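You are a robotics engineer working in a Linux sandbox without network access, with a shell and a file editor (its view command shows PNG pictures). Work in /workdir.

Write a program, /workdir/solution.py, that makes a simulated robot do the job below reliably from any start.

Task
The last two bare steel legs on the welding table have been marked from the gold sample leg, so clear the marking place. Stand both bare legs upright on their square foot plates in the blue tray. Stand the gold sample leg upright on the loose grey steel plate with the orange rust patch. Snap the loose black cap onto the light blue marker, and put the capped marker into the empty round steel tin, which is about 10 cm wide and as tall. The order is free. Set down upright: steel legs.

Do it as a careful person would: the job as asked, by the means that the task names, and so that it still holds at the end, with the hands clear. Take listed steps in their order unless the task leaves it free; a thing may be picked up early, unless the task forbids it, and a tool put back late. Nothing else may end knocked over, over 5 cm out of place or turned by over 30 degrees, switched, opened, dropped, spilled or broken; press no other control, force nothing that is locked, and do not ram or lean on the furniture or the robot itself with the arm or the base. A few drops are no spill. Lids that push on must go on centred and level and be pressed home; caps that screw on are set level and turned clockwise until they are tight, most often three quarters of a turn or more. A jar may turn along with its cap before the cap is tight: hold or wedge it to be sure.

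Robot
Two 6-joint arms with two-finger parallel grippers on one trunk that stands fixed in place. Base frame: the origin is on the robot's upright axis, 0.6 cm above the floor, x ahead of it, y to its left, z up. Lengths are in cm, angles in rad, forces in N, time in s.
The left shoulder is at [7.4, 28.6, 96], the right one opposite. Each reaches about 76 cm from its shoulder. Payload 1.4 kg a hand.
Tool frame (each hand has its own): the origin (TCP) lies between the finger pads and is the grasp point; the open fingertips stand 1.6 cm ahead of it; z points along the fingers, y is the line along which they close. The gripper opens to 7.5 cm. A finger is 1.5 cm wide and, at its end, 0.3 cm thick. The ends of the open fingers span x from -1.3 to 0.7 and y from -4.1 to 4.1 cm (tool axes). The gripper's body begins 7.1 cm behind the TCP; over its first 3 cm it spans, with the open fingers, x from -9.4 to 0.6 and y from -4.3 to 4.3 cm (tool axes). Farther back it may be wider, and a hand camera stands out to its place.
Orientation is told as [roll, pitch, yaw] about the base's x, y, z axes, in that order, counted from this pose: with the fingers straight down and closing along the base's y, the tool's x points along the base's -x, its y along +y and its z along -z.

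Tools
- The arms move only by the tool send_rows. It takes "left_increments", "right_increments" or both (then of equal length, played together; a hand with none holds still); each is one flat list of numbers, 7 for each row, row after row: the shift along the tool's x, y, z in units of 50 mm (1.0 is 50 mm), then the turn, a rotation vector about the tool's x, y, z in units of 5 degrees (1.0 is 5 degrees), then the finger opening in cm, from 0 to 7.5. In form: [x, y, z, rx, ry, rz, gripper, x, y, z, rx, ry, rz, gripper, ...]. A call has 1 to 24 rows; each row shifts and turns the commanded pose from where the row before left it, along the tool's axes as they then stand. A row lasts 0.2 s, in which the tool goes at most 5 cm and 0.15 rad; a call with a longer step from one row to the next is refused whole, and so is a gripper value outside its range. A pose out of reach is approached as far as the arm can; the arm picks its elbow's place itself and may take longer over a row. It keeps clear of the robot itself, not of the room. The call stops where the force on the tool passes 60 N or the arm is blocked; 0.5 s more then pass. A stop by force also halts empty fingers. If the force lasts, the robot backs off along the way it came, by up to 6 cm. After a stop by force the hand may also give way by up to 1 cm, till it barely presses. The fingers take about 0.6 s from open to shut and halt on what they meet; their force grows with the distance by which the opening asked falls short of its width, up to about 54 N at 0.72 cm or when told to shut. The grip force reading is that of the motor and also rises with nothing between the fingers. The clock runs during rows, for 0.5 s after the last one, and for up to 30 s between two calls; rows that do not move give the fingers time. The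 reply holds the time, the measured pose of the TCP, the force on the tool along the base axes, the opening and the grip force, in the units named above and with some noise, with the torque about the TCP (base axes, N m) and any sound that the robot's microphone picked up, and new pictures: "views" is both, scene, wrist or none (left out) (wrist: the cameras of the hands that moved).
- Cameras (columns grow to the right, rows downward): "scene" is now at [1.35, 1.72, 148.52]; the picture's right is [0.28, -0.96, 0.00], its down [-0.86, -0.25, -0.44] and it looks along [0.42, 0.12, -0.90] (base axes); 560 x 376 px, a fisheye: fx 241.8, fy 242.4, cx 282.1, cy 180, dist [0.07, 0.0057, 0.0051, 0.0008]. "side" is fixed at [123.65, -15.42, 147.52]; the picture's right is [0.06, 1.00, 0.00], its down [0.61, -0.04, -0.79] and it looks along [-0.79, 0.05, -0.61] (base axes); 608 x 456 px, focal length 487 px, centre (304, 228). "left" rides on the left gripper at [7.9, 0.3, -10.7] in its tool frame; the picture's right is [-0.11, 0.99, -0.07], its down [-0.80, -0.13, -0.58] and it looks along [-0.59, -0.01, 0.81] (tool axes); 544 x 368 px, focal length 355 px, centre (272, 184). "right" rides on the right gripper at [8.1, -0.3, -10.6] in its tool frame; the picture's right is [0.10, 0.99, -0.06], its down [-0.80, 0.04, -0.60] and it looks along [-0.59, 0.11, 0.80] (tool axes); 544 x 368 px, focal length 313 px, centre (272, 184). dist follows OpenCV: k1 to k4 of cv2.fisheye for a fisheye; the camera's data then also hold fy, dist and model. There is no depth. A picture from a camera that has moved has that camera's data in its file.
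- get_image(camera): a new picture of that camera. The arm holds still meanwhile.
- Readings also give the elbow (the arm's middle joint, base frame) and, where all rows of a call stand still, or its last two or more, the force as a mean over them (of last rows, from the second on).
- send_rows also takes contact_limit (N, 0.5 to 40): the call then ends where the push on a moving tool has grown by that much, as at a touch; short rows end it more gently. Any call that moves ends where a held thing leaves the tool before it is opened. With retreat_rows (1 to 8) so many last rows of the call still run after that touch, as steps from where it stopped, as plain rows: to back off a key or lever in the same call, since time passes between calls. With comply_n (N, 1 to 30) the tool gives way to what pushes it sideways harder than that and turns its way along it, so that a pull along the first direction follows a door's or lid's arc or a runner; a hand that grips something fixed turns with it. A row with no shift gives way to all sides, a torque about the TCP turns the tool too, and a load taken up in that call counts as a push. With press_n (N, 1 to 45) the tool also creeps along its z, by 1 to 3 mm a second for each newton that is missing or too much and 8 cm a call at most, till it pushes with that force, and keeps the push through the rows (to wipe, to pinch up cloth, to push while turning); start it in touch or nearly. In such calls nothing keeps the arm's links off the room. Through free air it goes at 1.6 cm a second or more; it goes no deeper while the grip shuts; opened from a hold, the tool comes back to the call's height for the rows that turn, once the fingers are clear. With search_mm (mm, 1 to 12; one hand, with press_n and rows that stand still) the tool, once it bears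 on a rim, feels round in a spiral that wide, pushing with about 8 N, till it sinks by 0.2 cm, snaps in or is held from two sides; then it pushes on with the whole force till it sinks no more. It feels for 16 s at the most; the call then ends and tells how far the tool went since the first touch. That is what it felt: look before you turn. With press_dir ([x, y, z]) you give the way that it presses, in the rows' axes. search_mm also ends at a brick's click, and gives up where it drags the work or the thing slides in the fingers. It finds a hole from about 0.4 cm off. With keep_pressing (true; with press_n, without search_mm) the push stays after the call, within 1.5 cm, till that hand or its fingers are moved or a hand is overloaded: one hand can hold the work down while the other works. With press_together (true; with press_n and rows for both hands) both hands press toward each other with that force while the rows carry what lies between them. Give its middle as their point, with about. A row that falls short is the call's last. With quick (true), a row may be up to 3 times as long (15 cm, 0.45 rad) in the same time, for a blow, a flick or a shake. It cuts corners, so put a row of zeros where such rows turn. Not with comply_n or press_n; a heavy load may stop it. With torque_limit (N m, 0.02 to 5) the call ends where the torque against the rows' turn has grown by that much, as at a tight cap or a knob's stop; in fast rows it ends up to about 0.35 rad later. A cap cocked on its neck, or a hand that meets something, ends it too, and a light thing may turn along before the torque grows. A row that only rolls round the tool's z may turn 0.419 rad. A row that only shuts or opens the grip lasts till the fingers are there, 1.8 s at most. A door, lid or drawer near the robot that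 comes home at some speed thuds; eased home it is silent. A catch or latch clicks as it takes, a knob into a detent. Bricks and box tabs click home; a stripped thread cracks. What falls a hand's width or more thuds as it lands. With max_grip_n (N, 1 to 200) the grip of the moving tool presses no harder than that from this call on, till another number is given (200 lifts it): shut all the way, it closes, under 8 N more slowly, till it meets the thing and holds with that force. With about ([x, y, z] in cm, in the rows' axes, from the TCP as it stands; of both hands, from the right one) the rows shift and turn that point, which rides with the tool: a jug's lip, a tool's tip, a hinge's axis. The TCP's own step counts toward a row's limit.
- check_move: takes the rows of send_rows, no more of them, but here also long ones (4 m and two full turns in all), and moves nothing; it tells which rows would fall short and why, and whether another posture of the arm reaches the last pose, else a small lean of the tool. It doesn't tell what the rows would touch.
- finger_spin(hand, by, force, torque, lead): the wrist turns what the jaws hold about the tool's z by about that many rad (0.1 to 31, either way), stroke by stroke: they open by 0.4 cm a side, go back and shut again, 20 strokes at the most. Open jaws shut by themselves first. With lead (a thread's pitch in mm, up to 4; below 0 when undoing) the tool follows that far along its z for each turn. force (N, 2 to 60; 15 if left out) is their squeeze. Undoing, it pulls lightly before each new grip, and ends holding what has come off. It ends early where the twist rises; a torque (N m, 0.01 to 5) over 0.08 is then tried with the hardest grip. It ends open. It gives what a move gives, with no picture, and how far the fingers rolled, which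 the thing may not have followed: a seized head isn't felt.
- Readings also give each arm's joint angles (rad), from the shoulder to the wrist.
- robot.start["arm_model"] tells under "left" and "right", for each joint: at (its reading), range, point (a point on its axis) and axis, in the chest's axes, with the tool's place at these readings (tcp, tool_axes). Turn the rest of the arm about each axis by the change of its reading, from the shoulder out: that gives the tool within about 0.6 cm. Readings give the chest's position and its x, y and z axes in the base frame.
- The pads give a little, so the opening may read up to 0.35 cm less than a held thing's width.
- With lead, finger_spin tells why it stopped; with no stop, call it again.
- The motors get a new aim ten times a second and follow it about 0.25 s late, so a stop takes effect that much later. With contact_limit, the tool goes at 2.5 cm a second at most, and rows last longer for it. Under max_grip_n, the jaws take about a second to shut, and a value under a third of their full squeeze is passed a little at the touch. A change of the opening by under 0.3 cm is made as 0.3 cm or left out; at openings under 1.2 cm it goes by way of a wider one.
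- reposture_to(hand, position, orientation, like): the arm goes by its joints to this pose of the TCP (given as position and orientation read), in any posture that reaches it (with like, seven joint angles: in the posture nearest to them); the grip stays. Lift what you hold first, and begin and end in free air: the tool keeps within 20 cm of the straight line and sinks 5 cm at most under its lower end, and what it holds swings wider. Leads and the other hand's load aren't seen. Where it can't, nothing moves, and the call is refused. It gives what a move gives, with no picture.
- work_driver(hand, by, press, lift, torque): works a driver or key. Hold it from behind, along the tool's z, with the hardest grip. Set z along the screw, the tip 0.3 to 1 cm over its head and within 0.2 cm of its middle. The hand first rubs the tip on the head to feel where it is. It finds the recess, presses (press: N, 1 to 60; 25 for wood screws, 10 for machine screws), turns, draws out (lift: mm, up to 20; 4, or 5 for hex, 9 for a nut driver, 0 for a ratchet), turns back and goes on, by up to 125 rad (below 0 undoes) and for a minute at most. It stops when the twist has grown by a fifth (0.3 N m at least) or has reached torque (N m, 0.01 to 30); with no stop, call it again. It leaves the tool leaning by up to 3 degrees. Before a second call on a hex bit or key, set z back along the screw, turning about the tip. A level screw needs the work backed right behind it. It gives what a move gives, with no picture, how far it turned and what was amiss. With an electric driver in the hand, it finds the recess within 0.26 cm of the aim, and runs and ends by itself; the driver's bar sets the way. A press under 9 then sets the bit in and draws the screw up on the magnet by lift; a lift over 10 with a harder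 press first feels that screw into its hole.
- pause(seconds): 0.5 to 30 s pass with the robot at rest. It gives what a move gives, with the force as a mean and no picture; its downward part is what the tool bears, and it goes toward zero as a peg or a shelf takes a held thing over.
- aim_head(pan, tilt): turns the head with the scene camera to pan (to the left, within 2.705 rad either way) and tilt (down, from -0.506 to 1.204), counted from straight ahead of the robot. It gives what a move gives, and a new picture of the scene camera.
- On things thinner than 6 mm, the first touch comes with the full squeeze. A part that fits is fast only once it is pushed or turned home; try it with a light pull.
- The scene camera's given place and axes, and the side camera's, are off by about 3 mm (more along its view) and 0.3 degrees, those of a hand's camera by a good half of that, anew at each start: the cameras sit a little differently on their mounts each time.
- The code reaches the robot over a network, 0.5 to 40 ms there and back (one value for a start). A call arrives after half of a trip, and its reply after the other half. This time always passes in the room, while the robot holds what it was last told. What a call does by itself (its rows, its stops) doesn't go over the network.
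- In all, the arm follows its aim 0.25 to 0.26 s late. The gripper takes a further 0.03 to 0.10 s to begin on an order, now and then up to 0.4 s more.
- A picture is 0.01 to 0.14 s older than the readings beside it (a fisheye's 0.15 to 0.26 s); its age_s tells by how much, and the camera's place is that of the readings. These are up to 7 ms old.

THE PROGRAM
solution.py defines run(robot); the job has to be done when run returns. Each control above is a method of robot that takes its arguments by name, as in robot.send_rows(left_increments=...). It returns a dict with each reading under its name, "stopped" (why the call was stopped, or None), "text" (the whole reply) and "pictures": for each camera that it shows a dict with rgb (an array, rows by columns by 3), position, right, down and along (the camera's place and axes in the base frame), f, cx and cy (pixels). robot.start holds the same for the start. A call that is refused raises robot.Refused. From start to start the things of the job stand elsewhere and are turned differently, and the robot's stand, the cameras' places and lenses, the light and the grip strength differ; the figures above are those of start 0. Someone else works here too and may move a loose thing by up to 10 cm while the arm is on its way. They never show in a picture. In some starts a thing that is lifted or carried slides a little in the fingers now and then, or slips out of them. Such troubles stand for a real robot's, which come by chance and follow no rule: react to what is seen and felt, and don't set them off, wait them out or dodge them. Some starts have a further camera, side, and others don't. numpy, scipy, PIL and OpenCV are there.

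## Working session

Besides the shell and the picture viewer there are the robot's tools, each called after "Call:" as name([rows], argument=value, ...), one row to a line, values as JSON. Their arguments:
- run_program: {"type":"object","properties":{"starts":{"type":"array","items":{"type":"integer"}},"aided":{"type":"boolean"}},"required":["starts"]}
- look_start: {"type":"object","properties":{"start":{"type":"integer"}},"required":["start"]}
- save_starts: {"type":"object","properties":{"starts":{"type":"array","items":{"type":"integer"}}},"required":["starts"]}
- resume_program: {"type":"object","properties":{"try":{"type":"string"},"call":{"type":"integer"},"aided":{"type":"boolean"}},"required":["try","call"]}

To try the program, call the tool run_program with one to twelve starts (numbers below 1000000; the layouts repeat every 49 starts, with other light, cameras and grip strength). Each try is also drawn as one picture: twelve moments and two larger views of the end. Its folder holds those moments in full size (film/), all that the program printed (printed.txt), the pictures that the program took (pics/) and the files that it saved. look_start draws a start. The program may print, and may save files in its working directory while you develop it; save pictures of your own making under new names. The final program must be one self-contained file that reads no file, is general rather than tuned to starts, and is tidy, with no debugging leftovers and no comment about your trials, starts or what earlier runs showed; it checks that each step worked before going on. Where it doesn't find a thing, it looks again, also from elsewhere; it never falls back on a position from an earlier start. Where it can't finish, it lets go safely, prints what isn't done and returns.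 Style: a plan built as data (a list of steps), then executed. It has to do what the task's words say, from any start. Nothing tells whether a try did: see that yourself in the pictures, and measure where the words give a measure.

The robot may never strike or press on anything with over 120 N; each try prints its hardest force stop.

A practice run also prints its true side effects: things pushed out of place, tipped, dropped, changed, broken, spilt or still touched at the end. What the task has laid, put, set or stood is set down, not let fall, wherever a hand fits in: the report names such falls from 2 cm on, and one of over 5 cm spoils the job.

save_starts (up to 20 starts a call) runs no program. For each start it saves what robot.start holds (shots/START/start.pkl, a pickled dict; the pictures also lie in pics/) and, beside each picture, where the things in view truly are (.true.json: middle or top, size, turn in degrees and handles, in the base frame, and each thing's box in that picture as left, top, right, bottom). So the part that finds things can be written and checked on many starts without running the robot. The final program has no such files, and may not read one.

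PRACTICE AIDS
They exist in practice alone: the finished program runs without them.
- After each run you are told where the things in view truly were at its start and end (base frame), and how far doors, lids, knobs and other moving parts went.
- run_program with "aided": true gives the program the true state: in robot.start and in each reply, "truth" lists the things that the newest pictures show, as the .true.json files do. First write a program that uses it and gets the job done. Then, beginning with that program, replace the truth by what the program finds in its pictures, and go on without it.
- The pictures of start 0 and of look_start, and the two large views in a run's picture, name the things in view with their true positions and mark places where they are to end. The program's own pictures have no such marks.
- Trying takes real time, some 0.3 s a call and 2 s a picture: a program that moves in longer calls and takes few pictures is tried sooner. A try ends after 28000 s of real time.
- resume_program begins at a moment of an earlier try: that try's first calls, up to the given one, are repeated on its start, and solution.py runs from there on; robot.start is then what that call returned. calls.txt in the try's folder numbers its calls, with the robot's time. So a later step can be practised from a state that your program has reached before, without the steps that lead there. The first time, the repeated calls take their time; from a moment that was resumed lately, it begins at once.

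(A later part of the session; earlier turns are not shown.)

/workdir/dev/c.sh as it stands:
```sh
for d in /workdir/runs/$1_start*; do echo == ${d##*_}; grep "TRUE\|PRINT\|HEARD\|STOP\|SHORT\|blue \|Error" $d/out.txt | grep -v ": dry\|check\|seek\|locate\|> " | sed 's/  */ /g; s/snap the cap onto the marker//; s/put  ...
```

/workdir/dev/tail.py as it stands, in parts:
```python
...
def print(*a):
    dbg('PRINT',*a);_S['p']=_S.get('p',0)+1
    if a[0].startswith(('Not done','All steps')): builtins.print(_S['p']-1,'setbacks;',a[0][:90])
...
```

Call:
run_program(starts=[272,273,265,256,286,288,260,261,262,263,266,267], aided=true)

```text
start 272: the program ran to its end; ended at 2597 s after 865 calls; force stops 0; side effects: none; picture: runs/025_start272/film.png
truly, at the start (base frame, cm): fresh steel leg middle [3.7, -67.6, 81.9], turned -66.0 degrees; blue steel tray top [26.7, -77.2, 73.2], turned -82.0 degrees; marked steel leg middle [65.6, -57.0, 81.9], turned 48.0 degrees; gold sample leg middle [4.8, -89.0, 81.9], turned -1.0 degrees; rusty plate middle [5.2, -46.6, 73.2], turned -173.0 degrees; marker middle [18.4, -50.4, 73.6], turned -158.0 degrees; quench tin middle [51.7, -32.2, 78.0], turned 61.0 degrees; marker cap middle [25.7, -42.6, 73.7], turned -176.0 degrees; blue steel tray middle [26.7, -77.2, 75.0], turned -82.0 degrees
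truly, at the end (base frame, cm): fresh steel leg middle [28.6, -70.9, 82.3], turned -82.0 degrees; blue steel tray top [26.7, -77.2, 73.2], turned -82.0 degrees; marked steel leg middle [30.5, -83.4, 82.3], turned 8.0 degrees; gold sample leg middle [4.3, -76.4, 81.9], turned 0.0 degrees; rusty plate middle [5.2, -46.6, 73.2], turned -173.0 degrees; marker middle [34.7, -34.1, 73.6], turned 30.0 degrees; quench tin middle [51.7, -32.2, 78.0], turned 61.0 degrees; tape scrap middle [-37.2, -60.0, 73.1], its own corners [[-36.1, -58.2, 73.0], [-39.3, -59.7, 73.4], [-38.3, -61.8, 73.4], [-35.1, -60.4, 73.0]], 100% lying open
truly, parts that move: drill chuck turns from 0 (shut) to 360 (open) degrees: 0 at the start, 0 to 0 on the way, 0 at the end; drill quill slides from 0 (shut) to 53 (open) mm: -0 at the start, -0 to -0 on the way, -0 at the end; drill switch turns from 0 (shut) to 90 (open) degrees: 0 at the start, 0 to 0 on the way, 0 at the end; drill feed lever turns from 0 (shut) to 150 (open) degrees: -0 at the start, -0 to -0 on the way, -0 at the end
40 setbacks; Not done: snap the cap onto the marker; put the capped marker into the tin; stand the gold

start 273: the program ran to its end; ended at 948 s after 401 calls; force stops 0; side effects: none; picture: runs/025_start273/film.png
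truly, at the start (base frame, cm): fresh steel leg middle [58.9, -28.1, 80.3], turned -55.0 degrees; blue steel tray top [73.1, 12.2, 71.6], turned 5.0 degrees; marked steel leg middle [45.0, 32.3, 80.3], turned 127.0 degrees; gold sample leg middle [79.4, -18.6, 80.3], turned 85.0 degrees; rusty plate middle [42.3, -25.9, 71.7], turned 178.0 degrees; marker middle [48.4, -3.0, 72.0], turned -107.0 degrees; quench tin middle [29.6, 15.1, 76.4], turned -120.0 degrees; marker cap middle [39.2, 2.6, 72.1], turned -88.0 degrees; tape scrap middle [54.5, -60.9, 71.6], its own corners [[52.7, -59.7, 71.4], [54.0, -62.9, 71.9], [56.3, -62.0, 71.9], [54.9, -58.8, 71.4]], 100% lying open
truly, at the end (base frame, cm): fresh steel leg middle [79.6, 9.6, 80.7], turned 5.0 degrees; blue steel tray top [73.1, 12.2, 71.6], turned 5.0 degrees; marked steel leg middle [66.9, 8.4, 80.7], turned -175.0 degrees; gold sample leg middle [42.2, -25.6, 80.8], turned 87.0 degrees; rusty plate middle [42.3, -25.9, 71.7], turned 178.0 degrees; marker middle [29.6, 14.2, 78.1], turned -96.0 degrees; quench tin middle [29.5, 15.1, 76.4], turned -120.0 degrees
truly, parts that move: torch trigger slides from 0 (shut) to 5 (open) mm: -0 at the start, -0 to -0 on the way, -0 at the end; drill switch turns from 0 (shut) to 90 (open) degrees: 0 at the start, 0 to 0 on the way, 0 at the end
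0 setbacks; All steps are done.

start 265: the program ran to its end; ended at 842 s after 351 calls; force stops 0; side effects: none; picture: runs/025_start265/film.png
truly, at the start (base frame, cm): fresh steel leg middle [51.7, -24.7, 81.5], turned -40.0 degrees; blue steel tray top [65.1, 7.2, 72.8], turned -91.0 degrees; marked steel leg middle [53.0, 37.7, 81.5], turned -118.0 degrees; gold sample leg middle [76.7, -24.0, 81.5], turned 141.0 degrees; rusty plate middle [32.3, -24.2, 72.8], turned 110.0 degrees; marker middle [41.1, -9.4, 73.2], turned -78.0 degrees; quench tin middle [37.2, 23.9, 77.6], turned -153.0 degrees; marker cap middle [32.7, 0.1, 73.3], turned -83.0 degrees; tape scrap middle [52.9, -62.0, 72.7], its own corners [[51.0, -60.9, 72.6], [52.6, -64.1, 73.1], [54.7, -63.0, 73.1], [53.1, -59.9, 72.6]], 100% lying open
truly, at the end (base frame, cm): fresh steel leg middle [62.3, 1.4, 81.9], turned -2.0 degrees; blue steel tray top [65.1, 7.2, 72.8], turned -91.0 degrees; marked steel leg middle [66.1, 13.2, 81.9], turned -91.0 degrees; gold sample leg middle [32.5, -23.9, 82.0], turned -155.0 degrees; rusty plate middle [32.3, -24.2, 72.8], turned 110.0 degrees; marker middle [37.6, 21.8, 79.8], turned -55.0 degrees; quench tin middle [37.2, 23.9, 77.6], turned -153.0 degrees
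truly, parts that move: drill switch turns from 0 (shut) to 90 (open) degrees: 0 at the start, 0 to 0 on the way, 0 at the end; drill chuck turns from 0 (shut) to 360 (open) degrees: 0 at the start, 0 to 0 on the way, 0 at the end; drill quill slides from 0 (shut) to 53 (open) mm: -0 at the start, -0 to -0 on the way, -0 at the end; torch trigger slides from 0 (shut) to 5 (open) mm: -0 at the start, -0 to -0 on the way, -0 at the end; drill feed lever turns from 0 (shut) to 150 (open) degrees: -0 at the start, -0 to -0 on the way, -0 at the end
1 setbacks; All steps are done.

start 256: the program crashed; ended at 2735 s after 1101 calls; force stops 0; side effects: rusty plate was pushed out of place; picture: runs/025_start256/film.png
truly, at the start (base frame, cm): fresh steel leg middle [27.2, -58.4, 80.8], turned -125.0 degrees; blue steel tray top [55.1, -50.1, 72.2], turned -136.0 degrees; marked steel leg middle [74.3, -20.7, 80.8], turned -32.0 degrees; gold sample leg middle [34.8, -83.5, 80.8], turned -127.0 degrees; rusty plate middle [13.9, -49.8, 72.2], turned 47.0 degrees; marker middle [26.1, -37.4, 72.6], turned -132.0 degrees; quench tin middle [37.6, -11.1, 76.9], turned 14.0 degrees; marker cap middle [29.3, -24.1, 72.6], turned -142.0 degrees; blue steel tray middle [55.1, -50.1, 73.9], turned -136.0 degrees
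truly, at the end (base frame, cm): fresh steel leg middle [49.0, -52.2, 81.2], turned -136.0 degrees; blue steel tray top [55.2, -50.1, 72.2], turned -136.0 degrees; marked steel leg middle [62.0, -48.4, 81.2], turned -135.0 degrees; gold sample leg middle [15.2, -50.0, 81.1], turned 144.0 degrees; rusty plate middle [9.7, -42.1, 72.2], turned 57.0 degrees; marker middle [37.1, -10.2, 78.6], turned 110.0 degrees; quench tin middle [37.7, -11.0, 76.9], turned 14.0 degrees; slotted angle iron middle [-0.8, -86.8, 73.2], turned -108.0 degrees; steel clip middle [8.6, -96.6, 72.9], turned -120.0 degrees; tape scrap middle [-13.0, -73.8, 72.1], its own corners [[-13.1, -71.6, 71.9], [-15.0, -74.6, 72.4], [-13.0, -75.9, 72.4], [-11.1, -72.9, 71.9]], 100% lying open; blue steel tray middle [55.2, -50.1, 73.9], turned -136.0 degrees; steel clip middle [2.1, -100.8, 72.9], turned -134.0 degrees
truly, parts that move: drill chuck turns from 0 (shut) to 360 (open) degrees: 0 at the start, 0 to 0 on the way, 0 at the end; torch trigger slides from 0 (shut) to 5 (open) mm: -0 at the start, -0 to -0 on the way, -0 at the end
Traceback (most recent call last):
  File "solution.py", line 2164, in run
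    try: _run(robot)
         ~~~~^^^^^^^
  File "solution.py", line 2060, in run
    tries = [work_at(job, step) for step in steps]
             ~~~~~~~^^^^^^^^^^^
  File "solution.py", line 2047, in work_at
    step.do(*step.arguments)
    ~~~~~~~^^^^^^^^^^^^^^^^^
  File "solution.py", line 2124, in g
    r=f(s,*a,**k)
  File "solution.py", line 1977, in stand
    self.bring(leg, goals, support)
    ~~~~~~~~~~^^^^^^^^^^^^^^^^^^^^^
  File "solution.py", line 1799, in bring
    self.locate(support)
    ~~~~~~~~~~~^^^^^^^^^
  File "solution.py", line 2124, in g
    r=f(s,*a,**k)
  File "solution.py", line 1666, in locate
    view = self.scene.view(self.look_at(place).side)
  File "solution.py", line 2097, in view
    v=_view(s,camera,*a);v.rgb=s.link.reading['pictures'][camera]['rgb'];v.n=_S['n'];_S['view']=v;return v
  File "solution.py", line 1194, in view
    view = View(camera, self.link.call("get_image", camera=camera)["pictures"][camera])
                        ~~~~~~~~~~~~~~^^^^^^^^^^^^^^^^^^^^^^^^^^^^
  File "solution.py", line 2078, in call
    if _S['n']>1100: raise RuntimeError('too many calls')
                     ^^^^^^^^^^^^^^^^^^^^^^^^^^^^^^^^^^^^
RuntimeError: too many calls

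start 286: the program ran to its end; ended at 1572 s after 473 calls; force stops 0; side effects: none; picture: runs/025_start286/film.png
truly, at the start (base frame, cm): fresh steel leg middle [29.6, -46.0, 80.8], turned 62.0 degrees; blue steel tray top [61.2, -45.6, 72.1], turned 45.0 degrees; marked steel leg middle [73.9, -5.0, 80.8], turned 43.0 degrees; gold sample leg middle [33.0, -60.1, 80.8], turned 135.0 degrees; rusty plate middle [18.2, -35.2, 72.1], turned 113.0 degrees; marker middle [33.9, -30.4, 72.5], turned -118.0 degrees; quench tin middle [45.7, -6.8, 76.9], turned -4.0 degrees; marker cap middle [31.7, -20.1, 72.6], turned -136.0 degrees
truly, at the end (base frame, cm): fresh steel leg middle [29.6, -46.0, 80.8], turned 62.0 degrees; blue steel tray top [61.2, -45.6, 72.1], turned 45.0 degrees; marked steel leg middle [73.9, -5.0, 80.8], turned 43.0 degrees; gold sample leg middle [33.0, -60.1, 80.8], turned 135.0 degrees; rusty plate middle [18.2, -35.2, 72.1], turned 113.0 degrees; marker middle [33.9, -30.4, 72.5], turned -118.0 degrees; quench tin middle [45.7, -6.8, 76.9], turned -4.0 degrees; tape scrap middle [-5.7, -73.6, 72.0], its own corners [[-6.0, -71.5, 71.9], [-7.6, -74.7, 72.4], [-5.4, -75.7, 72.4], [-3.9, -72.6, 71.9]], 100% lying open; slotted angle iron middle [3.7, -84.1, 73.1], turned -73.0 degrees
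truly, parts that move: torch trigger slides from 0 (shut) to 5 (open) mm: -0 at the start, -0 to -0 on the way, -0 at the end
5 setbacks; Not done: stand the first bare leg in the tray; stand the second bare leg in the tray; sna

start 288: the program ran to its end; ended at 1061 s after 439 calls; force stops 0; side effects: none; picture: runs/025_start288/film.png
truly, at the start (base frame, cm): fresh steel leg middle [32.3, -52.2, 81.4], turned -27.0 degrees; blue steel tray top [59.7, -46.6, 72.7], turned -123.0 degrees; marked steel leg middle [68.9, 1.3, 81.4], turned 58.0 degrees; gold sample leg middle [55.0, -73.3, 81.4], turned -70.0 degrees; rusty plate middle [18.7, -34.9, 72.8], turned -31.0 degrees; marker middle [35.1, -33.4, 73.1], turned -141.0 degrees; quench tin middle [37.0, -5.5, 77.5], turned -123.0 degrees; marker cap middle [36.1, -19.6, 73.2], turned -133.0 degrees; blue steel tray middle [59.7, -46.6, 74.5], turned -123.0 degrees
truly, at the end (base frame, cm): fresh steel leg middle [54.2, -50.3, 81.8], turned -32.0 degrees; blue steel tray top [59.7, -46.6, 72.7], turned -123.0 degrees; marked steel leg middle [63.3, -41.6, 81.8], turned -33.0 degrees; gold sample leg middle [18.4, -34.9, 81.9], turned 149.0 degrees; rusty plate middle [18.7, -34.9, 72.8], turned -31.0 degrees; marker middle [38.1, -6.2, 79.2], turned -12.0 degrees; quench tin middle [37.3, -5.6, 77.5], turned -123.0 degrees; tape scrap middle [1.6, -75.1, 72.7], its own corners [[1.2, -72.9, 72.5], [-0.2, -76.2, 73.0], [2.0, -77.1, 73.0], [3.4, -73.9, 72.5]], 100% lying open; torch trigger middle [-12.0, -72.6, 61.5], slid to -0.0 (shut 0.0, open 0.5); welding torch middle [-10.9, -75.1, 61.5], turned -133.0 degrees
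truly, parts that move: torch trigger slides from 0 (shut) to 5 (open) mm: -0 at the start, -0 to -0 on the way, -0 at the end
1 setbacks; All steps are done.

start 260: the program ran to its end; ended at 1090 s after 447 calls; force stops 0; side effects: none; picture: runs/025_start260/film.png
truly, at the start (base frame, cm): fresh steel leg middle [50.9, -20.6, 81.8], turned 54.0 degrees; blue steel tray top [66.1, 10.9, 73.2], turned 118.0 degrees; marked steel leg middle [41.4, 36.7, 81.8], turned -174.0 degrees; gold sample leg middle [79.9, -23.0, 81.8], turned -80.0 degrees; rusty plate middle [24.7, -21.4, 73.2], turned -89.0 degrees; marker middle [38.9, -2.7, 73.6], turned -68.0 degrees; quench tin middle [35.5, 18.3, 77.9], turned -11.0 degrees; marker cap middle [29.4, 3.4, 73.7], turned -85.0 degrees; tape scrap middle [47.3, -59.4, 73.1], its own corners [[45.5, -58.2, 73.0], [46.9, -61.5, 73.4], [49.1, -60.5, 73.4], [47.6, -57.2, 73.0]], 100% lying open
truly, at the end (base frame, cm): fresh steel leg middle [66.7, 4.4, 82.2], turned 27.0 degrees; blue steel tray top [66.1, 11.1, 73.2], turned 118.0 degrees; marked steel leg middle [62.9, 16.1, 82.2], turned -152.0 degrees; gold sample leg middle [25.1, -21.3, 82.3], turned -90.0 degrees; rusty plate middle [24.7, -21.4, 73.2], turned -89.0 degrees; marker middle [35.6, 17.4, 79.6], turned -73.0 degrees; quench tin middle [35.5, 18.3, 77.9], turned -11.0 degrees
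truly, parts that move: drill switch turns from 0 (shut) to 90 (open) degrees: 0 at the start, 0 to 0 on the way, 0 at the end; drill chuck turns from 0 (shut) to 360 (open) degrees: 0 at the start, 0 to 0 on the way, 0 at the end; drill feed lever turns from 0 (shut) to 150 (open) degrees: -0 at the start, -0 to -0 on the way, -0 at the end; torch trigger slides from 0 (shut) to 5 (open) mm: -0 at the start, -0 to -0 on the way, -0 at the end
3 setbacks; All steps are done.

start 261: the program ran to its end; ended at 884 s after 360 calls; force stops 0; side effects: none; picture: runs/025_start261/film.png
truly, at the start (base frame, cm): fresh steel leg middle [55.6, -24.1, 80.0], turned -78.0 degrees; blue steel tray top [65.4, 4.2, 71.4], turned -88.0 degrees; marked steel leg middle [56.4, 28.2, 80.0], turned 174.0 degrees; gold sample leg middle [73.1, -21.9, 80.0], turned -88.0 degrees; rusty plate middle [38.2, -12.9, 71.4], turned 62.0 degrees; marker middle [45.5, 2.0, 71.8], turned -92.0 degrees; quench tin middle [42.5, 26.6, 76.1], turned -164.0 degrees; marker cap middle [35.9, 9.0, 71.9], turned -88.0 degrees; tape scrap middle [50.6, -54.6, 71.3], its own corners [[48.8, -53.4, 71.2], [50.1, -56.7, 71.6], [52.3, -55.8, 71.6], [51.0, -52.5, 71.2]], 100% lying open; torch trigger middle [39.2, -62.5, 60.1], slid to -0.0 (shut 0.0, open 0.5)
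truly, at the end (base frame, cm): fresh steel leg middle [62.8, -2.2, 80.4], turned -88.0 degrees; blue steel tray top [65.4, 4.2, 71.4], turned -88.0 degrees; marked steel leg middle [65.0, 10.2, 80.4], turned -178.0 degrees; gold sample leg middle [38.5, -13.2, 80.5], turned -118.0 degrees; rusty plate middle [38.2, -12.9, 71.4], turned 62.0 degrees; marker middle [42.3, 25.3, 77.8], turned -41.0 degrees; quench tin middle [42.8, 26.4, 76.1], turned -164.0 degrees
truly, parts that move: torch trigger slides from 0 (shut) to 5 (open) mm: -0 at the start, -0 to -0 on the way, -0 at the end; drill switch turns from 0 (shut) to 90 (open) degrees: 0 at the start, 0 to 0 on the way, 0 at the end; drill chuck turns from 0 (shut) to 360 (open) degrees: 0 at the start, 0 to 0 on the way, 0 at the end
0 setbacks; All steps are done.

start 262: the program ran to its end; ended at 828 s after 342 calls; force stops 0; side effects: none; picture: runs/025_start262/film.png
truly, at the start (base frame, cm): fresh steel leg middle [55.9, -38.2, 80.9], turned -100.0 degrees; blue steel tray top [69.4, -10.9, 72.2], turned -19.0 degrees; marked steel leg middle [56.2, 21.8, 80.9], turned 132.0 degrees; gold sample leg middle [71.7, -38.8, 80.9], turned -105.0 degrees; rusty plate middle [39.2, -25.3, 72.2], turned -26.0 degrees; marker middle [42.3, -11.0, 72.6], turned -99.0 degrees; quench tin middle [34.8, 19.6, 77.0], turned 86.0 degrees; marker cap middle [34.9, -3.7, 72.7], turned -92.0 degrees; tape scrap middle [45.7, -68.1, 72.1], its own corners [[44.0, -66.8, 72.0], [45.1, -70.2, 72.4], [47.4, -69.4, 72.4], [46.3, -66.1, 72.0]], 100% lying open
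truly, at the end (base frame, cm): fresh steel leg middle [64.7, -6.4, 81.3], turned -19.0 degrees; blue steel tray top [69.4, -10.9, 72.2], turned -19.0 degrees; marked steel leg middle [75.0, -13.0, 81.3], turned 71.0 degrees; gold sample leg middle [39.4, -25.3, 81.4], turned -115.0 degrees; rusty plate middle [39.2, -25.4, 72.2], turned -26.0 degrees; marker middle [34.3, 17.4, 79.2], turned -37.0 degrees; quench tin middle [34.8, 19.6, 77.0], turned 86.0 degrees
truly, parts that move: drill switch turns from 0 (shut) to 90 (open) degrees: 0 at the start, 0 to 0 on the way, 0 at the end; drill chuck turns from 0 (shut) to 360 (open) degrees: 0 at the start, 0 to 0 on the way, 0 at the end; drill quill slides from 0 (shut) to 53 (open) mm: -0 at the start, -0 to -0 on the way, -0 at the end; torch trigger slides from 0 (shut) to 5 (open) mm: -0 at the start, -0 to -0 on the way, -0 at the end; drill feed lever turns from 0 (shut) to 150 (open) degrees: -0 at the start, -0 to -0 on the way, -0 at the end
0 setbacks; All steps are done.

start 263: the program ran to its end; ended at 978 s after 403 calls; force stops 0; side effects: none; picture: runs/025_start263/film.png
truly, at the start (base frame, cm): fresh steel leg middle [55.7, -33.5, 80.5], turned 158.0 degrees; blue steel tray top [64.2, 3.3, 71.8], turned -162.0 degrees; marked steel leg middle [52.7, 27.3, 80.5], turned -14.0 degrees; gold sample leg middle [75.1, -27.7, 80.5], turned -157.0 degrees; rusty plate middle [29.0, -22.9, 71.8], turned 132.0 degrees; marker middle [37.7, -10.8, 72.2], turned -85.0 degrees; quench tin middle [31.6, 9.7, 76.6], turned -66.0 degrees; marker cap middle [31.3, -2.2, 72.3], turned -88.0 degrees; tape scrap middle [46.4, -65.7, 71.7], its own corners [[44.6, -64.5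, 71.6], [46.0, -67.8, 72.0], [48.2, -66.9, 72.0], [46.9, -63.6, 71.6]], 100% lying open
truly, at the end (base frame, cm): fresh steel leg middle [59.3, -1.0, 80.9], turned -162.0 degrees; blue steel tray top [64.2, 3.3, 71.8], turned -162.0 degrees; marked steel leg middle [69.0, 8.4, 80.9], turned -72.0 degrees; gold sample leg middle [30.0, -23.9, 81.0], turned 133.0 degrees; rusty plate middle [29.0, -22.9, 71.8], turned 132.0 degrees; marker middle [31.3, 8.8, 77.2], turned 139.0 degrees; quench tin middle [31.6, 9.7, 76.6], turned -66.0 degrees
truly, parts that move: drill switch turns from 0 (shut) to 90 (open) degrees: 0 at the start, 0 to 0 on the way, 0 at the end; drill chuck turns from 0 (shut) to 360 (open) degrees: 0 at the start, 0 to 0 on the way, 0 at the end; drill feed lever turns from 0 (shut) to 150 (open) degrees: -0 at the start, -0 to -0 on the way, -0 at the end; torch trigger slides from 0 (shut) to 5 (open) mm: -0 at the start, -0 to -0 on the way, -0 at the end
0 setbacks; All steps are done.

start 266: the program ran to its end; ended at 941 s after 367 calls; force stops 0; side effects: none; picture: runs/025_start266/film.png
truly, at the start (base frame, cm): fresh steel leg middle [45.2, -29.1, 79.9], turned -122.0 degrees; blue steel tray top [63.8, -3.2, 71.2], turned 79.0 degrees; marked steel leg middle [49.5, 24.6, 79.9], turned -58.0 degrees; gold sample leg middle [59.3, -33.8, 79.9], turned 140.0 degrees; rusty plate middle [26.0, -29.3, 71.3], turned -146.0 degrees; marker middle [35.1, -10.4, 71.6], turned -103.0 degrees; quench tin middle [28.2, 16.9, 76.0], turned 102.0 degrees; marker cap middle [27.7, -3.3, 71.7], turned -95.0 degrees; tape scrap middle [34.8, -68.2, 71.2], its own corners [[33.2, -66.8, 71.0], [34.1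, -70.2, 71.5], [36.4, -69.6, 71.5], [35.5, -66.2, 71.0]], 100% lying open; slotted angle iron middle [52.0, -71.9, 72.2], turned -24.0 degrees
truly, at the end (base frame, cm): fresh steel leg middle [62.8, -9.1, 80.3], turned -101.0 degrees; blue steel tray top [63.8, -3.2, 71.2], turned 79.0 degrees; marked steel leg middle [62.5, 3.0, 80.3], turned -101.0 degrees; gold sample leg middle [25.8, -29.5, 80.4], turned 124.0 degrees; rusty plate middle [26.0, -29.3, 71.3], turned -146.0 degrees; marker middle [28.7, 17.1, 76.7], turned -106.0 degrees; quench tin middle [28.2, 16.9, 76.0], turned 102.0 degrees
truly, parts that move: drill switch turns from 0 (shut) to 90 (open) degrees: 0 at the start, 0 to 0 on the way, 0 at the end; torch trigger slides from 0 (shut) to 5 (open) mm: -0 at the start, -0 to -0 on the way, -0 at the end; drill chuck turns from 0 (shut) to 360 (open) degrees: 0 at the start, 0 to 0 on the way, 0 at the end; drill quill slides from 0 (shut) to 53 (open) mm: -0 at the start, -0 to -0 on the way, -0 at the end; drill feed lever turns from 0 (shut) to 150 (open) degrees: -0 at the start, -0 to -0 on the way, -0 at the end
0 setbacks; All steps are done.

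start 267: the program ran to its end; ended at 989 s after 387 calls; force stops 0; side effects: none; picture: runs/025_start267/film.png
truly, at the start (base frame, cm): fresh steel leg middle [52.7, -29.8, 80.8], turned -21.0 degrees; blue steel tray top [68.7, 9.9, 72.2], turned -10.0 degrees; marked steel leg middle [59.7, 43.9, 80.8], turned 31.0 degrees; gold sample leg middle [68.1, -26.3, 80.8], turned 45.0 degrees; rusty plate middle [34.2, -26.3, 72.2], turned 152.0 degrees; marker middle [42.8, -8.1, 72.6], turned -115.0 degrees; quench tin middle [38.6, 18.4, 76.9], turned 84.0 degrees; marker cap middle [35.2, 2.8, 72.6], turned -96.0 degrees; tape scrap middle [41.1, -62.2, 72.1], its own corners [[39.5, -60.8, 71.9], [40.3, -64.2, 72.4], [42.6, -63.6, 72.4], [41.8, -60.2, 71.9]], 100% lying open; slotted angle iron middle [52.9, -67.2, 73.1], turned -59.0 degrees
truly, at the end (base frame, cm): fresh steel leg middle [62.6, 8.0, 81.2], turned -9.0 degrees; blue steel tray top [68.7, 9.9, 72.2], turned -10.0 degrees; marked steel leg middle [75.3, 11.5, 81.2], turned -10.0 degrees; gold sample leg middle [34.2, -26.3, 81.3], turned 152.0 degrees; rusty plate middle [34.2, -26.3, 72.2], turned 152.0 degrees; marker middle [39.8, 20.4, 79.2], turned 59.0 degrees; quench tin middle [38.7, 18.5, 76.9], turned 84.0 degrees
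truly, parts that move: torch trigger slides from 0 (shut) to 5 (open) mm: -0 at the start, -0 to -0 on the way, -0 at the end; drill switch turns from 0 (shut) to 90 (open) degrees: 0 at the start, 0 to 0 on the way, 0 at the end; drill chuck turns from 0 (shut) to 360 (open) degrees: 0 at the start, 0 to 0 on the way, 0 at the end; drill quill slides from 0 (shut) to 53 (open) mm: -0 at the start, -0 to -0 on the way, -0 at the end
0 setbacks; All steps are done.
```

```bash
cd /workdir && sh dev/c.sh 025 | awk '{k=$0; sub(/^\[[0-9]*\]/,"",k); if(k!=p) print; p=k}' | cut -c1-110; python3 - <<'E'
import pickle,glob
for s in range(49):
    T=pickle.load(open('/workdir/tmp/lay%d.pkl'%s,'rb'))
    p=T['rusty plate'][:2,3]
    if p[0]<24 or abs(T['blue steel tray'][1,3])>20: print(s,{k.split()[-1] if 'leg' not in k else k[:4]:tuple(int(x) for x in v[:2,3].round()) for k,v in T.items()})
E
```

```text
== start256
[78] STOP stopped in row 6 (right hand): the held thing left the tool; the commanded pose is now the measured 
[79] PRINT first bare leg in the tray: stopped in row 6 (right hand): the held thing left the tool; the comman
[258] enter 11 True off 0.12 [5.59 0.12 0.38] e [ 0.17 0.16 -0.07] 
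[265] HEARD snap 17.5
[269] press 10 None off 0.16 [5.47 0.05 0.35] e [ 0.24 0.1 -0.04] 
[301] blue 2.22
[402] PRINT gold leg on the rusty plate: the rusty plate is nowhere to be seen
[568] blue 2.22
[614] PRINT gold leg on the rusty plate: the rusty plate is nowhere to be seen
[830] blue 2.27
[877] PRINT gold leg on the rusty plate: the rusty plate is nowhere to be seen
[1086] blue 2.52
 if _S['n']>1100: raise RuntimeError('too many calls')
RuntimeError: too many calls
== start260
[64] STOP stopped in row 5 (right hand): the held thing left the tool; the commanded pose is now the measured 
[65] PRINT first bare leg in the tray: stopped in row 5 (right hand): the held thing left the tool; the comman
[219] PRINT : the cap has moved
[297] enter 8 True off 0.12 [5.68 0.22 0.17] e [-0.06 -0.03 -0.11] 
[303] HEARD snap 15.0
[307] press 9 None off 0.13 [5.55 0.23 0.1 ] e [ 0.01 -0.07 -0.08] 
[340] blue 2.39
[382] PRINT gold leg on the rusty plate: the gold leg isn't seen in its place
[440] blue 2.43
[447] PRINT All steps are done.
== start261
[242] enter 8 True off 0.21 [ 5.63 -0.19 0.31] e [ 0.27 0.04 -0.24] 
[248] HEARD snap 15.0
[252] press 9 None off 0.25 [ 5.48 -0.18 0.36] e [ 0.48 0.03 -0.37] 
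[285] blue 2.56
[350] blue 2.28
[360] PRINT All steps are done.
== start262
[228] enter 7 True off 0.16 [ 5.57 -0.04 0.26] e [-0.07 -0.2 0.1 ] 
[237] HEARD snap 22.5
[242] press 13 None off 0.14 [ 5.48 -0.2 0.33] e [-0.08 -0.07 0.01] 
[275] blue 2.52
[336] blue 1.67
[342] PRINT All steps are done.
== start263
[281] enter 6 True off 0.09 [5.64 0.19 0.03] e [-0.13 0.04 -0.02] 
[290] HEARD snap 22.5
[295] press 13 None off 0.07 [5.42 0.09 0.05] e [ 0.01 0.1 -0.06] 
[329] blue 2.09
[394] blue 2.45
[403] PRINT All steps are done.
== start265
[206] enter 7 True off 0.23 [ 5.64 -0.07 0.14] e [ 0.08 0.05 -0.12] 
[213] HEARD snap 17.5
[217] press 10 None off 0.16 [ 5.45 -0.13 0.27] e [ 0.33 0.03 -0.21] 
[219] SHORT approached as far as the arm can: row 4 (row 4: joint 4 at its end (1 is at the shoulder); short b
[220] PRINT : a pose was out of reach
[251] blue 2.26
[342] blue 1.96
[351] PRINT All steps are done.
== start266
[261] enter 8 True off 0.19 [5.62 0.1 0.26] e [-0.02 0.17 0.12] 
[267] HEARD snap 15.0
[271] press 9 None off 0.33 [5.43 0.12 0.28] e [0.11 0.11 0.22] 
[306] blue 1.66
[360] blue 2.11
[367] PRINT All steps are done.
== start267
[250] enter 11 True off 0.19 [ 5.59 -0.19 0.32] e [ 0.14 0.1 -0.27] 
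[259] HEARD snap 22.5
[264] press 13 None off 0.13 [ 5.51 -0.11 0.54] e [ 0.06 -0.11 -0.27] 
[298] blue 2.27
[377] blue 2.20
[387] PRINT All steps are done.
== start272
[275] PRINT : the marker has moved
[307] PRINT : the fingers missed the marker
[322] PRINT : the marker has moved
[384] PRINT gold leg on the rusty plate: there is no free way for the right arm
[431] PRINT : the marker has moved
[533] PRINT gold leg on the rusty plate: there is no free way for the right arm
[577] PRINT : the marker has moved
[671] PRINT : the fingers missed the marker
[692] PRINT gold leg on the rusty plate: there is no free way for the right arm
[738] PRINT : the marker has moved
[812] PRINT : the fingers missed the marker
[827] PRINT : the marker has moved
[849] PRINT gold leg on the rusty plate: there is no free way for the right arm
[865] PRINT Not done: ; STOW; gold leg on the rusty plate
== start273
[246] enter 6 True off 0.18 [5.58 0.08 0.09] e [-0. 0.04 0.24] 
[252] HEARD snap 15.0
[256] press 9 None off 0.16 [5.49 0.07 0.09] e [0.01 0.14 0.17] 
[288] blue 2.67
[391] blue 2.58
[401] PRINT All steps are done.
== start286
[118] PRINT find the things: the rusty plate is nowhere to be seen
[473] PRINT Not done: first bare leg in the tray; stand the second bare leg in the tray; ; STOW; stand the gol
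== start288
[206] HEARD snap None
[207] enter 10 True off 0.21 [5.5 0.06 0.12] e [0.13 0.12 0.28] 
[229] press 21 None off 0.48 [ 5.51 -0.17 0.08] e [-0.24 -0.06 0.07] 
[230] HEARD pop 0
[230] PRINT : the cap didn't snap on
[265] enter 9 True off 0.48 [5.57 0.1 0.26] e [-0.23 0.19 0.34] 
[274] HEARD snap 22.5
[279] press 13 None off 0.43 [5.51 0.11 0.25] e [-0.28 -0. 0.31] 
[314] blue 2.20
[423] blue 1.93
[439] PRINT All steps are done.
11 {'fres': (27, -58), 'tray': (55, -50), 'mark': (74, -21), 'gold': (35, -83), 'plate': (14, -50), 'marker': (26, -37), 'tin': (38, -11), 'cap': (29, -24)}
13 {'fres': (56, -28), 'tray': (67, 10), 'mark': (51, 38), 'gold': (73, -12), 'plate': (23, -21), 'marker': (41, -3), 'tin': (40, 12), 'cap': (32, 6)}
14 {'fres': (50, -23), 'tray': (69, 5), 'mark': (45, 30), 'gold': (60, -40), 'plate': (22, -20), 'marker': (41, -11), 'tin': (44, 10), 'cap': (33, 0)}
25 {'fres': (49, -28), 'tray': (68, 6), 'mark': (46, 30), 'gold': (67, -22), 'plate': (23, -22), 'marker': (36, -8), 'tin': (38, 18), 'cap': (30, -1)}
27 {'fres': (4, -68), 'tray': (27, -77), 'mark': (66, -57), 'gold': (5, -89), 'plate': (5, -47), 'marker': (18, -50), 'tin': (52, -32), 'cap': (26, -43)}
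41 {'fres': (30, -46), 'tray': (61, -46), 'mark': (74, -5), 'gold': (33, -60), 'plate': (18, -35), 'marker': (34, -30), 'tin': (46, -7), 'cap': (32, -20)}
43 {'fres': (32, -52), 'tray': (60, -47), 'mark': (69, 1), 'gold': (55, -73), 'plate': (19, -35), 'marker': (35, -33), 'tin': (37, -6), 'cap': (36, -20)}
```

```bash
cd /workdir && cat dev/o.sh dev/t_path.py dev/viz.py; sh dev/o.sh 025_start256 303 362 210
```

```text
#!/bin/sh
# o.sh run from to [width]
awk -v a=$2 -v b=$3 '{n=substr($1,2)+0; if(n>=a&&n<=b)print}' /workdir/runs/$1/out.txt | grep -v "${SKIP:-settle}" | cut -c1-${4:-170}
exec(open('/workdir/dev/load.py').read())
r,a,b=sys.argv[1],int(sys.argv[2]),int(sys.argv[3])
L=log('runs/'+r)
for i in range(a,b+1):
    n,k,x=L[i]
    o=[i,n,*['%s:%d'%(q[0],len(v)//7) for q,v in k.items() if 'incr' in q]]
    for s in SIDES:
        if s+'_increments' in k or i==a: o+=[np.array(x[s+'_position']),np.array(hand_turns(read_pose(x,s))),'F',np.round(x[s+'_force']),'gap',x[s+'_finger_gap']]
    for t in x.get('truth') or []:
        if t['name'] in sys.argv[4:] and 'image' in n: o+=[t['name'][:6],t.get('centre') or t.get('top'),t['yaw']]
    print(*o)
import cv2,numpy as np,glob,sys
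def montage(ims,cols,out,scale=1,labels=None):
    h=max(i.shape[0] for i in ims);w=max(i.shape[1] for i in ims)
    rows=(len(ims)+cols-1)//cols
    M=np.zeros((rows*h,cols*w,3),np.uint8)
    for k,i in enumerate(ims):
        if i.ndim==2: i=cv2.cvtColor(i,cv2.COLOR_GRAY2BGR)
        y,x=k//cols*h,k%cols*w
        M[y:y+i.shape[0],x:x+i.shape[1]]=i
    if scale!=1: M=cv2.resize(M,None,fx=scale,fy=scale,interpolation=cv2.INTER_AREA if scale<1 else cv2.INTER_CUBIC)
    if labels:
        for k,l in enumerate(labels):
            p=(int(k%cols*w*scale)+3,int(k//cols*h*scale)+13)
            cv2.putText(M,str(l),p,0,.45,(0,0,0),3);cv2.putText(M,str(l),p,0,.45,(0,255,255),1)
    cv2.imwrite(out,M,[cv2.IMWRITE_JPEG_QUALITY,93])
if __name__=='__main__':
    fs=sys.argv[3:]
    montage([cv2.imread(f) for f in fs],int(sys.argv[1]),'/workdir/tmp/m.jpg',float(sys.argv[2]),[f.split('/')[-1][:-4] for f in fs])
[304 735] check right z71.8 plate 100% 0.62 e0.2/0
[304 735] > locate gold leg
[307 743] check right z71.8 gold 100% 0.59 e0.5/0
[307 743] > take right gold leg 
[309 749] check right z71.8 gold 55% 0.67 e0.7/0
[313 756]     right fingers 0 -> None at [ 34.73 -78.18  85.51] htl [-0.65  0.6  -0.  ] err [ 0.01  0.02 -0.05] lift 0.0 gap 1.57
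[323 770]     right weigh -> None at [ 35.45 -78.95  88.8 ] htl [-0.64  0.65 -0.02] err [ 0.73 -0.75  1.24] lift 6.9 gap 1.44
[323 770] > put right  rusty plate
[332 786]     carry 4.6/0.1 3.6/2.2 3.5/2.3 3.3/1.8 3.1/1.7 2.8/1.7 2.6/1.0 2.7/2.0 3.6/0.2
[333 786] check right z71.8 
[335 788] check scene z71.8 tray 95% 0.62 e0.5/0 | first 100% 0.57 e0.4/0 | second 100% 0.51 e0.6/0 | tin 100% 0.54 e0.3/0
[340 795]     right touch 3.0 5.5 -> True at [ 19.81 -50.44  88.42] htl [-2.31  0.62  0.02] err [ 0.31 -0.64  0.17] lift 0.0 gap 1.44
[342 798]     right fingers 5.0 -> None at [ 19.59 -50.11  88.37] htl [-2.31  0.61  0.01] err [ 0.08 -0.31  0.13] lift 0.0 gap 5.04
[344 801] check right z71.8 gold 32% 0.42 e0.8/-4t4
[344 801] > locate gold leg
[346 806] check right z71.8 gold 100% 0.43 e0.9/1t4 | plate 83% 0.23!! e8.9/-9
[349 817] check right z71.8 tray 37% 0.55 e0.6/0 | gold 71% 0.55 e0.8/2t4 | first 15% 0.44 e0.3/0 | second 53% 0.51 e0.5/0 | plate 45% 0.18!! e8.9/-9
[349 817] > locate rusty plate
[352 825] check right z71.8 gold 100% 0.37!! e0.8/2t4 | plate 79% 0.21!! e8.9/-9
[354 833] check right z71.8 tray 41% 0.52 e0.6/1 | gold 81% 0.54 e0.8/2t4 | plate 50% 0.23!! e8.9/-9
[358 845] check right z71.8 tray 27% 0.38!! e0.6/1 | gold 92% 0.56 e0.9/2t4 | first 44% 0.48 e0.2/0
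[360 849] check right z71.8 
[362 853] check right z71.8 gold 54% 0.47 e0.7/1t4
```

```bash
cd /workdir && export OPENBLAS_NUM_THREADS=1; python3 dev/t_path.py 025_start256 322 346 'rusty plate' 'gold sample leg' | cut -c1-170; cd runs/025_start256; python3 ../../dev/viz.py 3 0.8 v304_right.jpg v333_right.jpg v335_scene.jpg v344_right.jpg v346_right.jpg v349_right.jpg
```

```text
322 send_rows r:3 [ -8.41  50.29 100.88] [ 2.14  0.23 -0.02] F [-0.  0. -1.] gap 7.49 [ 34.89 -79.15  89.13] [-0.58  0.64 -0.12] F [ 1. -2. -7.] gap 1.44
323 send_rows r:5 [ 34.83 -79.11  89.02] [-0.58  0.64 -0.12] F [-2.  5. -4.] gap 1.44
324 send_rows r:5 [ 34.18 -78.47  90.34] [-0.58  0.59 -0.11] F [ 0. -0. -7.] gap 1.44
325 send_rows r:6 [ 33.72 -76.81  89.08] [-0.81  0.67 -0.13] F [-1. -2. -6.] gap 1.44
326 send_rows r:6 [ 32.64 -73.57  89.03] [-1.02  0.69 -0.12] F [ 2. -3. -4.] gap 1.44
327 send_rows r:6 [ 30.98 -69.74  88.97] [-1.23  0.69 -0.1 ] F [-0. -1. -6.] gap 1.44
328 send_rows r:6 [ 29.18 -65.92  88.94] [-1.43  0.69 -0.08] F [ 5. -4. -5.] gap 1.44
329 send_rows r:6 [ 27.11 -62.18  88.82] [-1.63  0.69 -0.06] F [-0. -0. -4.] gap 1.44
330 send_rows r:6 [ 24.23 -58.03  88.75] [-1.84  0.68 -0.06] F [-2.  0. -6.] gap 1.44
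331 send_rows r:6 [ 22.22 -54.93  88.9 ] [-2.04  0.7  -0.02] F [ 4. -4. -5.] gap 1.44
332 send_rows r:6 [ 18.36 -49.62  89.65] [-2.23  0.67 -0.07] F [-2.  1. -7.] gap 1.44
333 get_image gold s [14.4, -49.7, 81.9] 143.0 rusty  [9.8, -42.1, 72.2] 57.0
334 aim_head
335 get_image gold s [14.4, -49.7, 81.9] 143.0 rusty  [9.8, -42.1, 72.2] 57.0
336 send_rows r:4 [ 18.5  -49.42  89.3 ] [-2.23  0.65 -0.07] F [ 1.  1. -8.] gap 1.44
337 send_rows r:3 [ 18.48 -49.51  89.37] [-2.23  0.66 -0.06] F [ 3. -1. -8.] gap 1.44
338 send_rows r:3 [ 18.49 -49.43  89.46] [-2.23  0.65 -0.06] F [-3.  2. -9.] gap 1.44
339 send_rows r:9 [ 19.15 -50.4   88.66] [-2.21  0.68 -0.03] F [ 3. -1. 11.] gap 1.47
340 send_rows r:1 [ 18.93 -50.11  88.83] [-2.22  0.67 -0.04] F [-0.  0. -3.] gap 1.44
341 send_rows r:6 [ 18.9  -50.08  88.85] [-2.22  0.67 -0.04] F [ 0. -1. -1.] gap 1.44
342 send_rows r:5 [ 18.71 -49.79  88.79] [-2.22  0.66 -0.05] F [-1.  0.  0.] gap 5.04
343 send_rows r:11 [ 20.59 -47.52  94.99] [-2.23  0.65 -0.05] F [-1. -1.  0.] gap 5.04
344 get_image gold s [15.2, -50.0, 81.1] 144.0 rusty  [9.7, -42.1, 72.2] 57.0
345 send_rows r:21 [ 14.55 -47.77  94.79] [-3.02 -0.15  0.02] F [-1. -1.  1.] gap 7.49
346 get_image gold s [15.2, -50.0, 81.1] 144.0 rusty  [9.7, -42.1, 72.2] 57.0
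```

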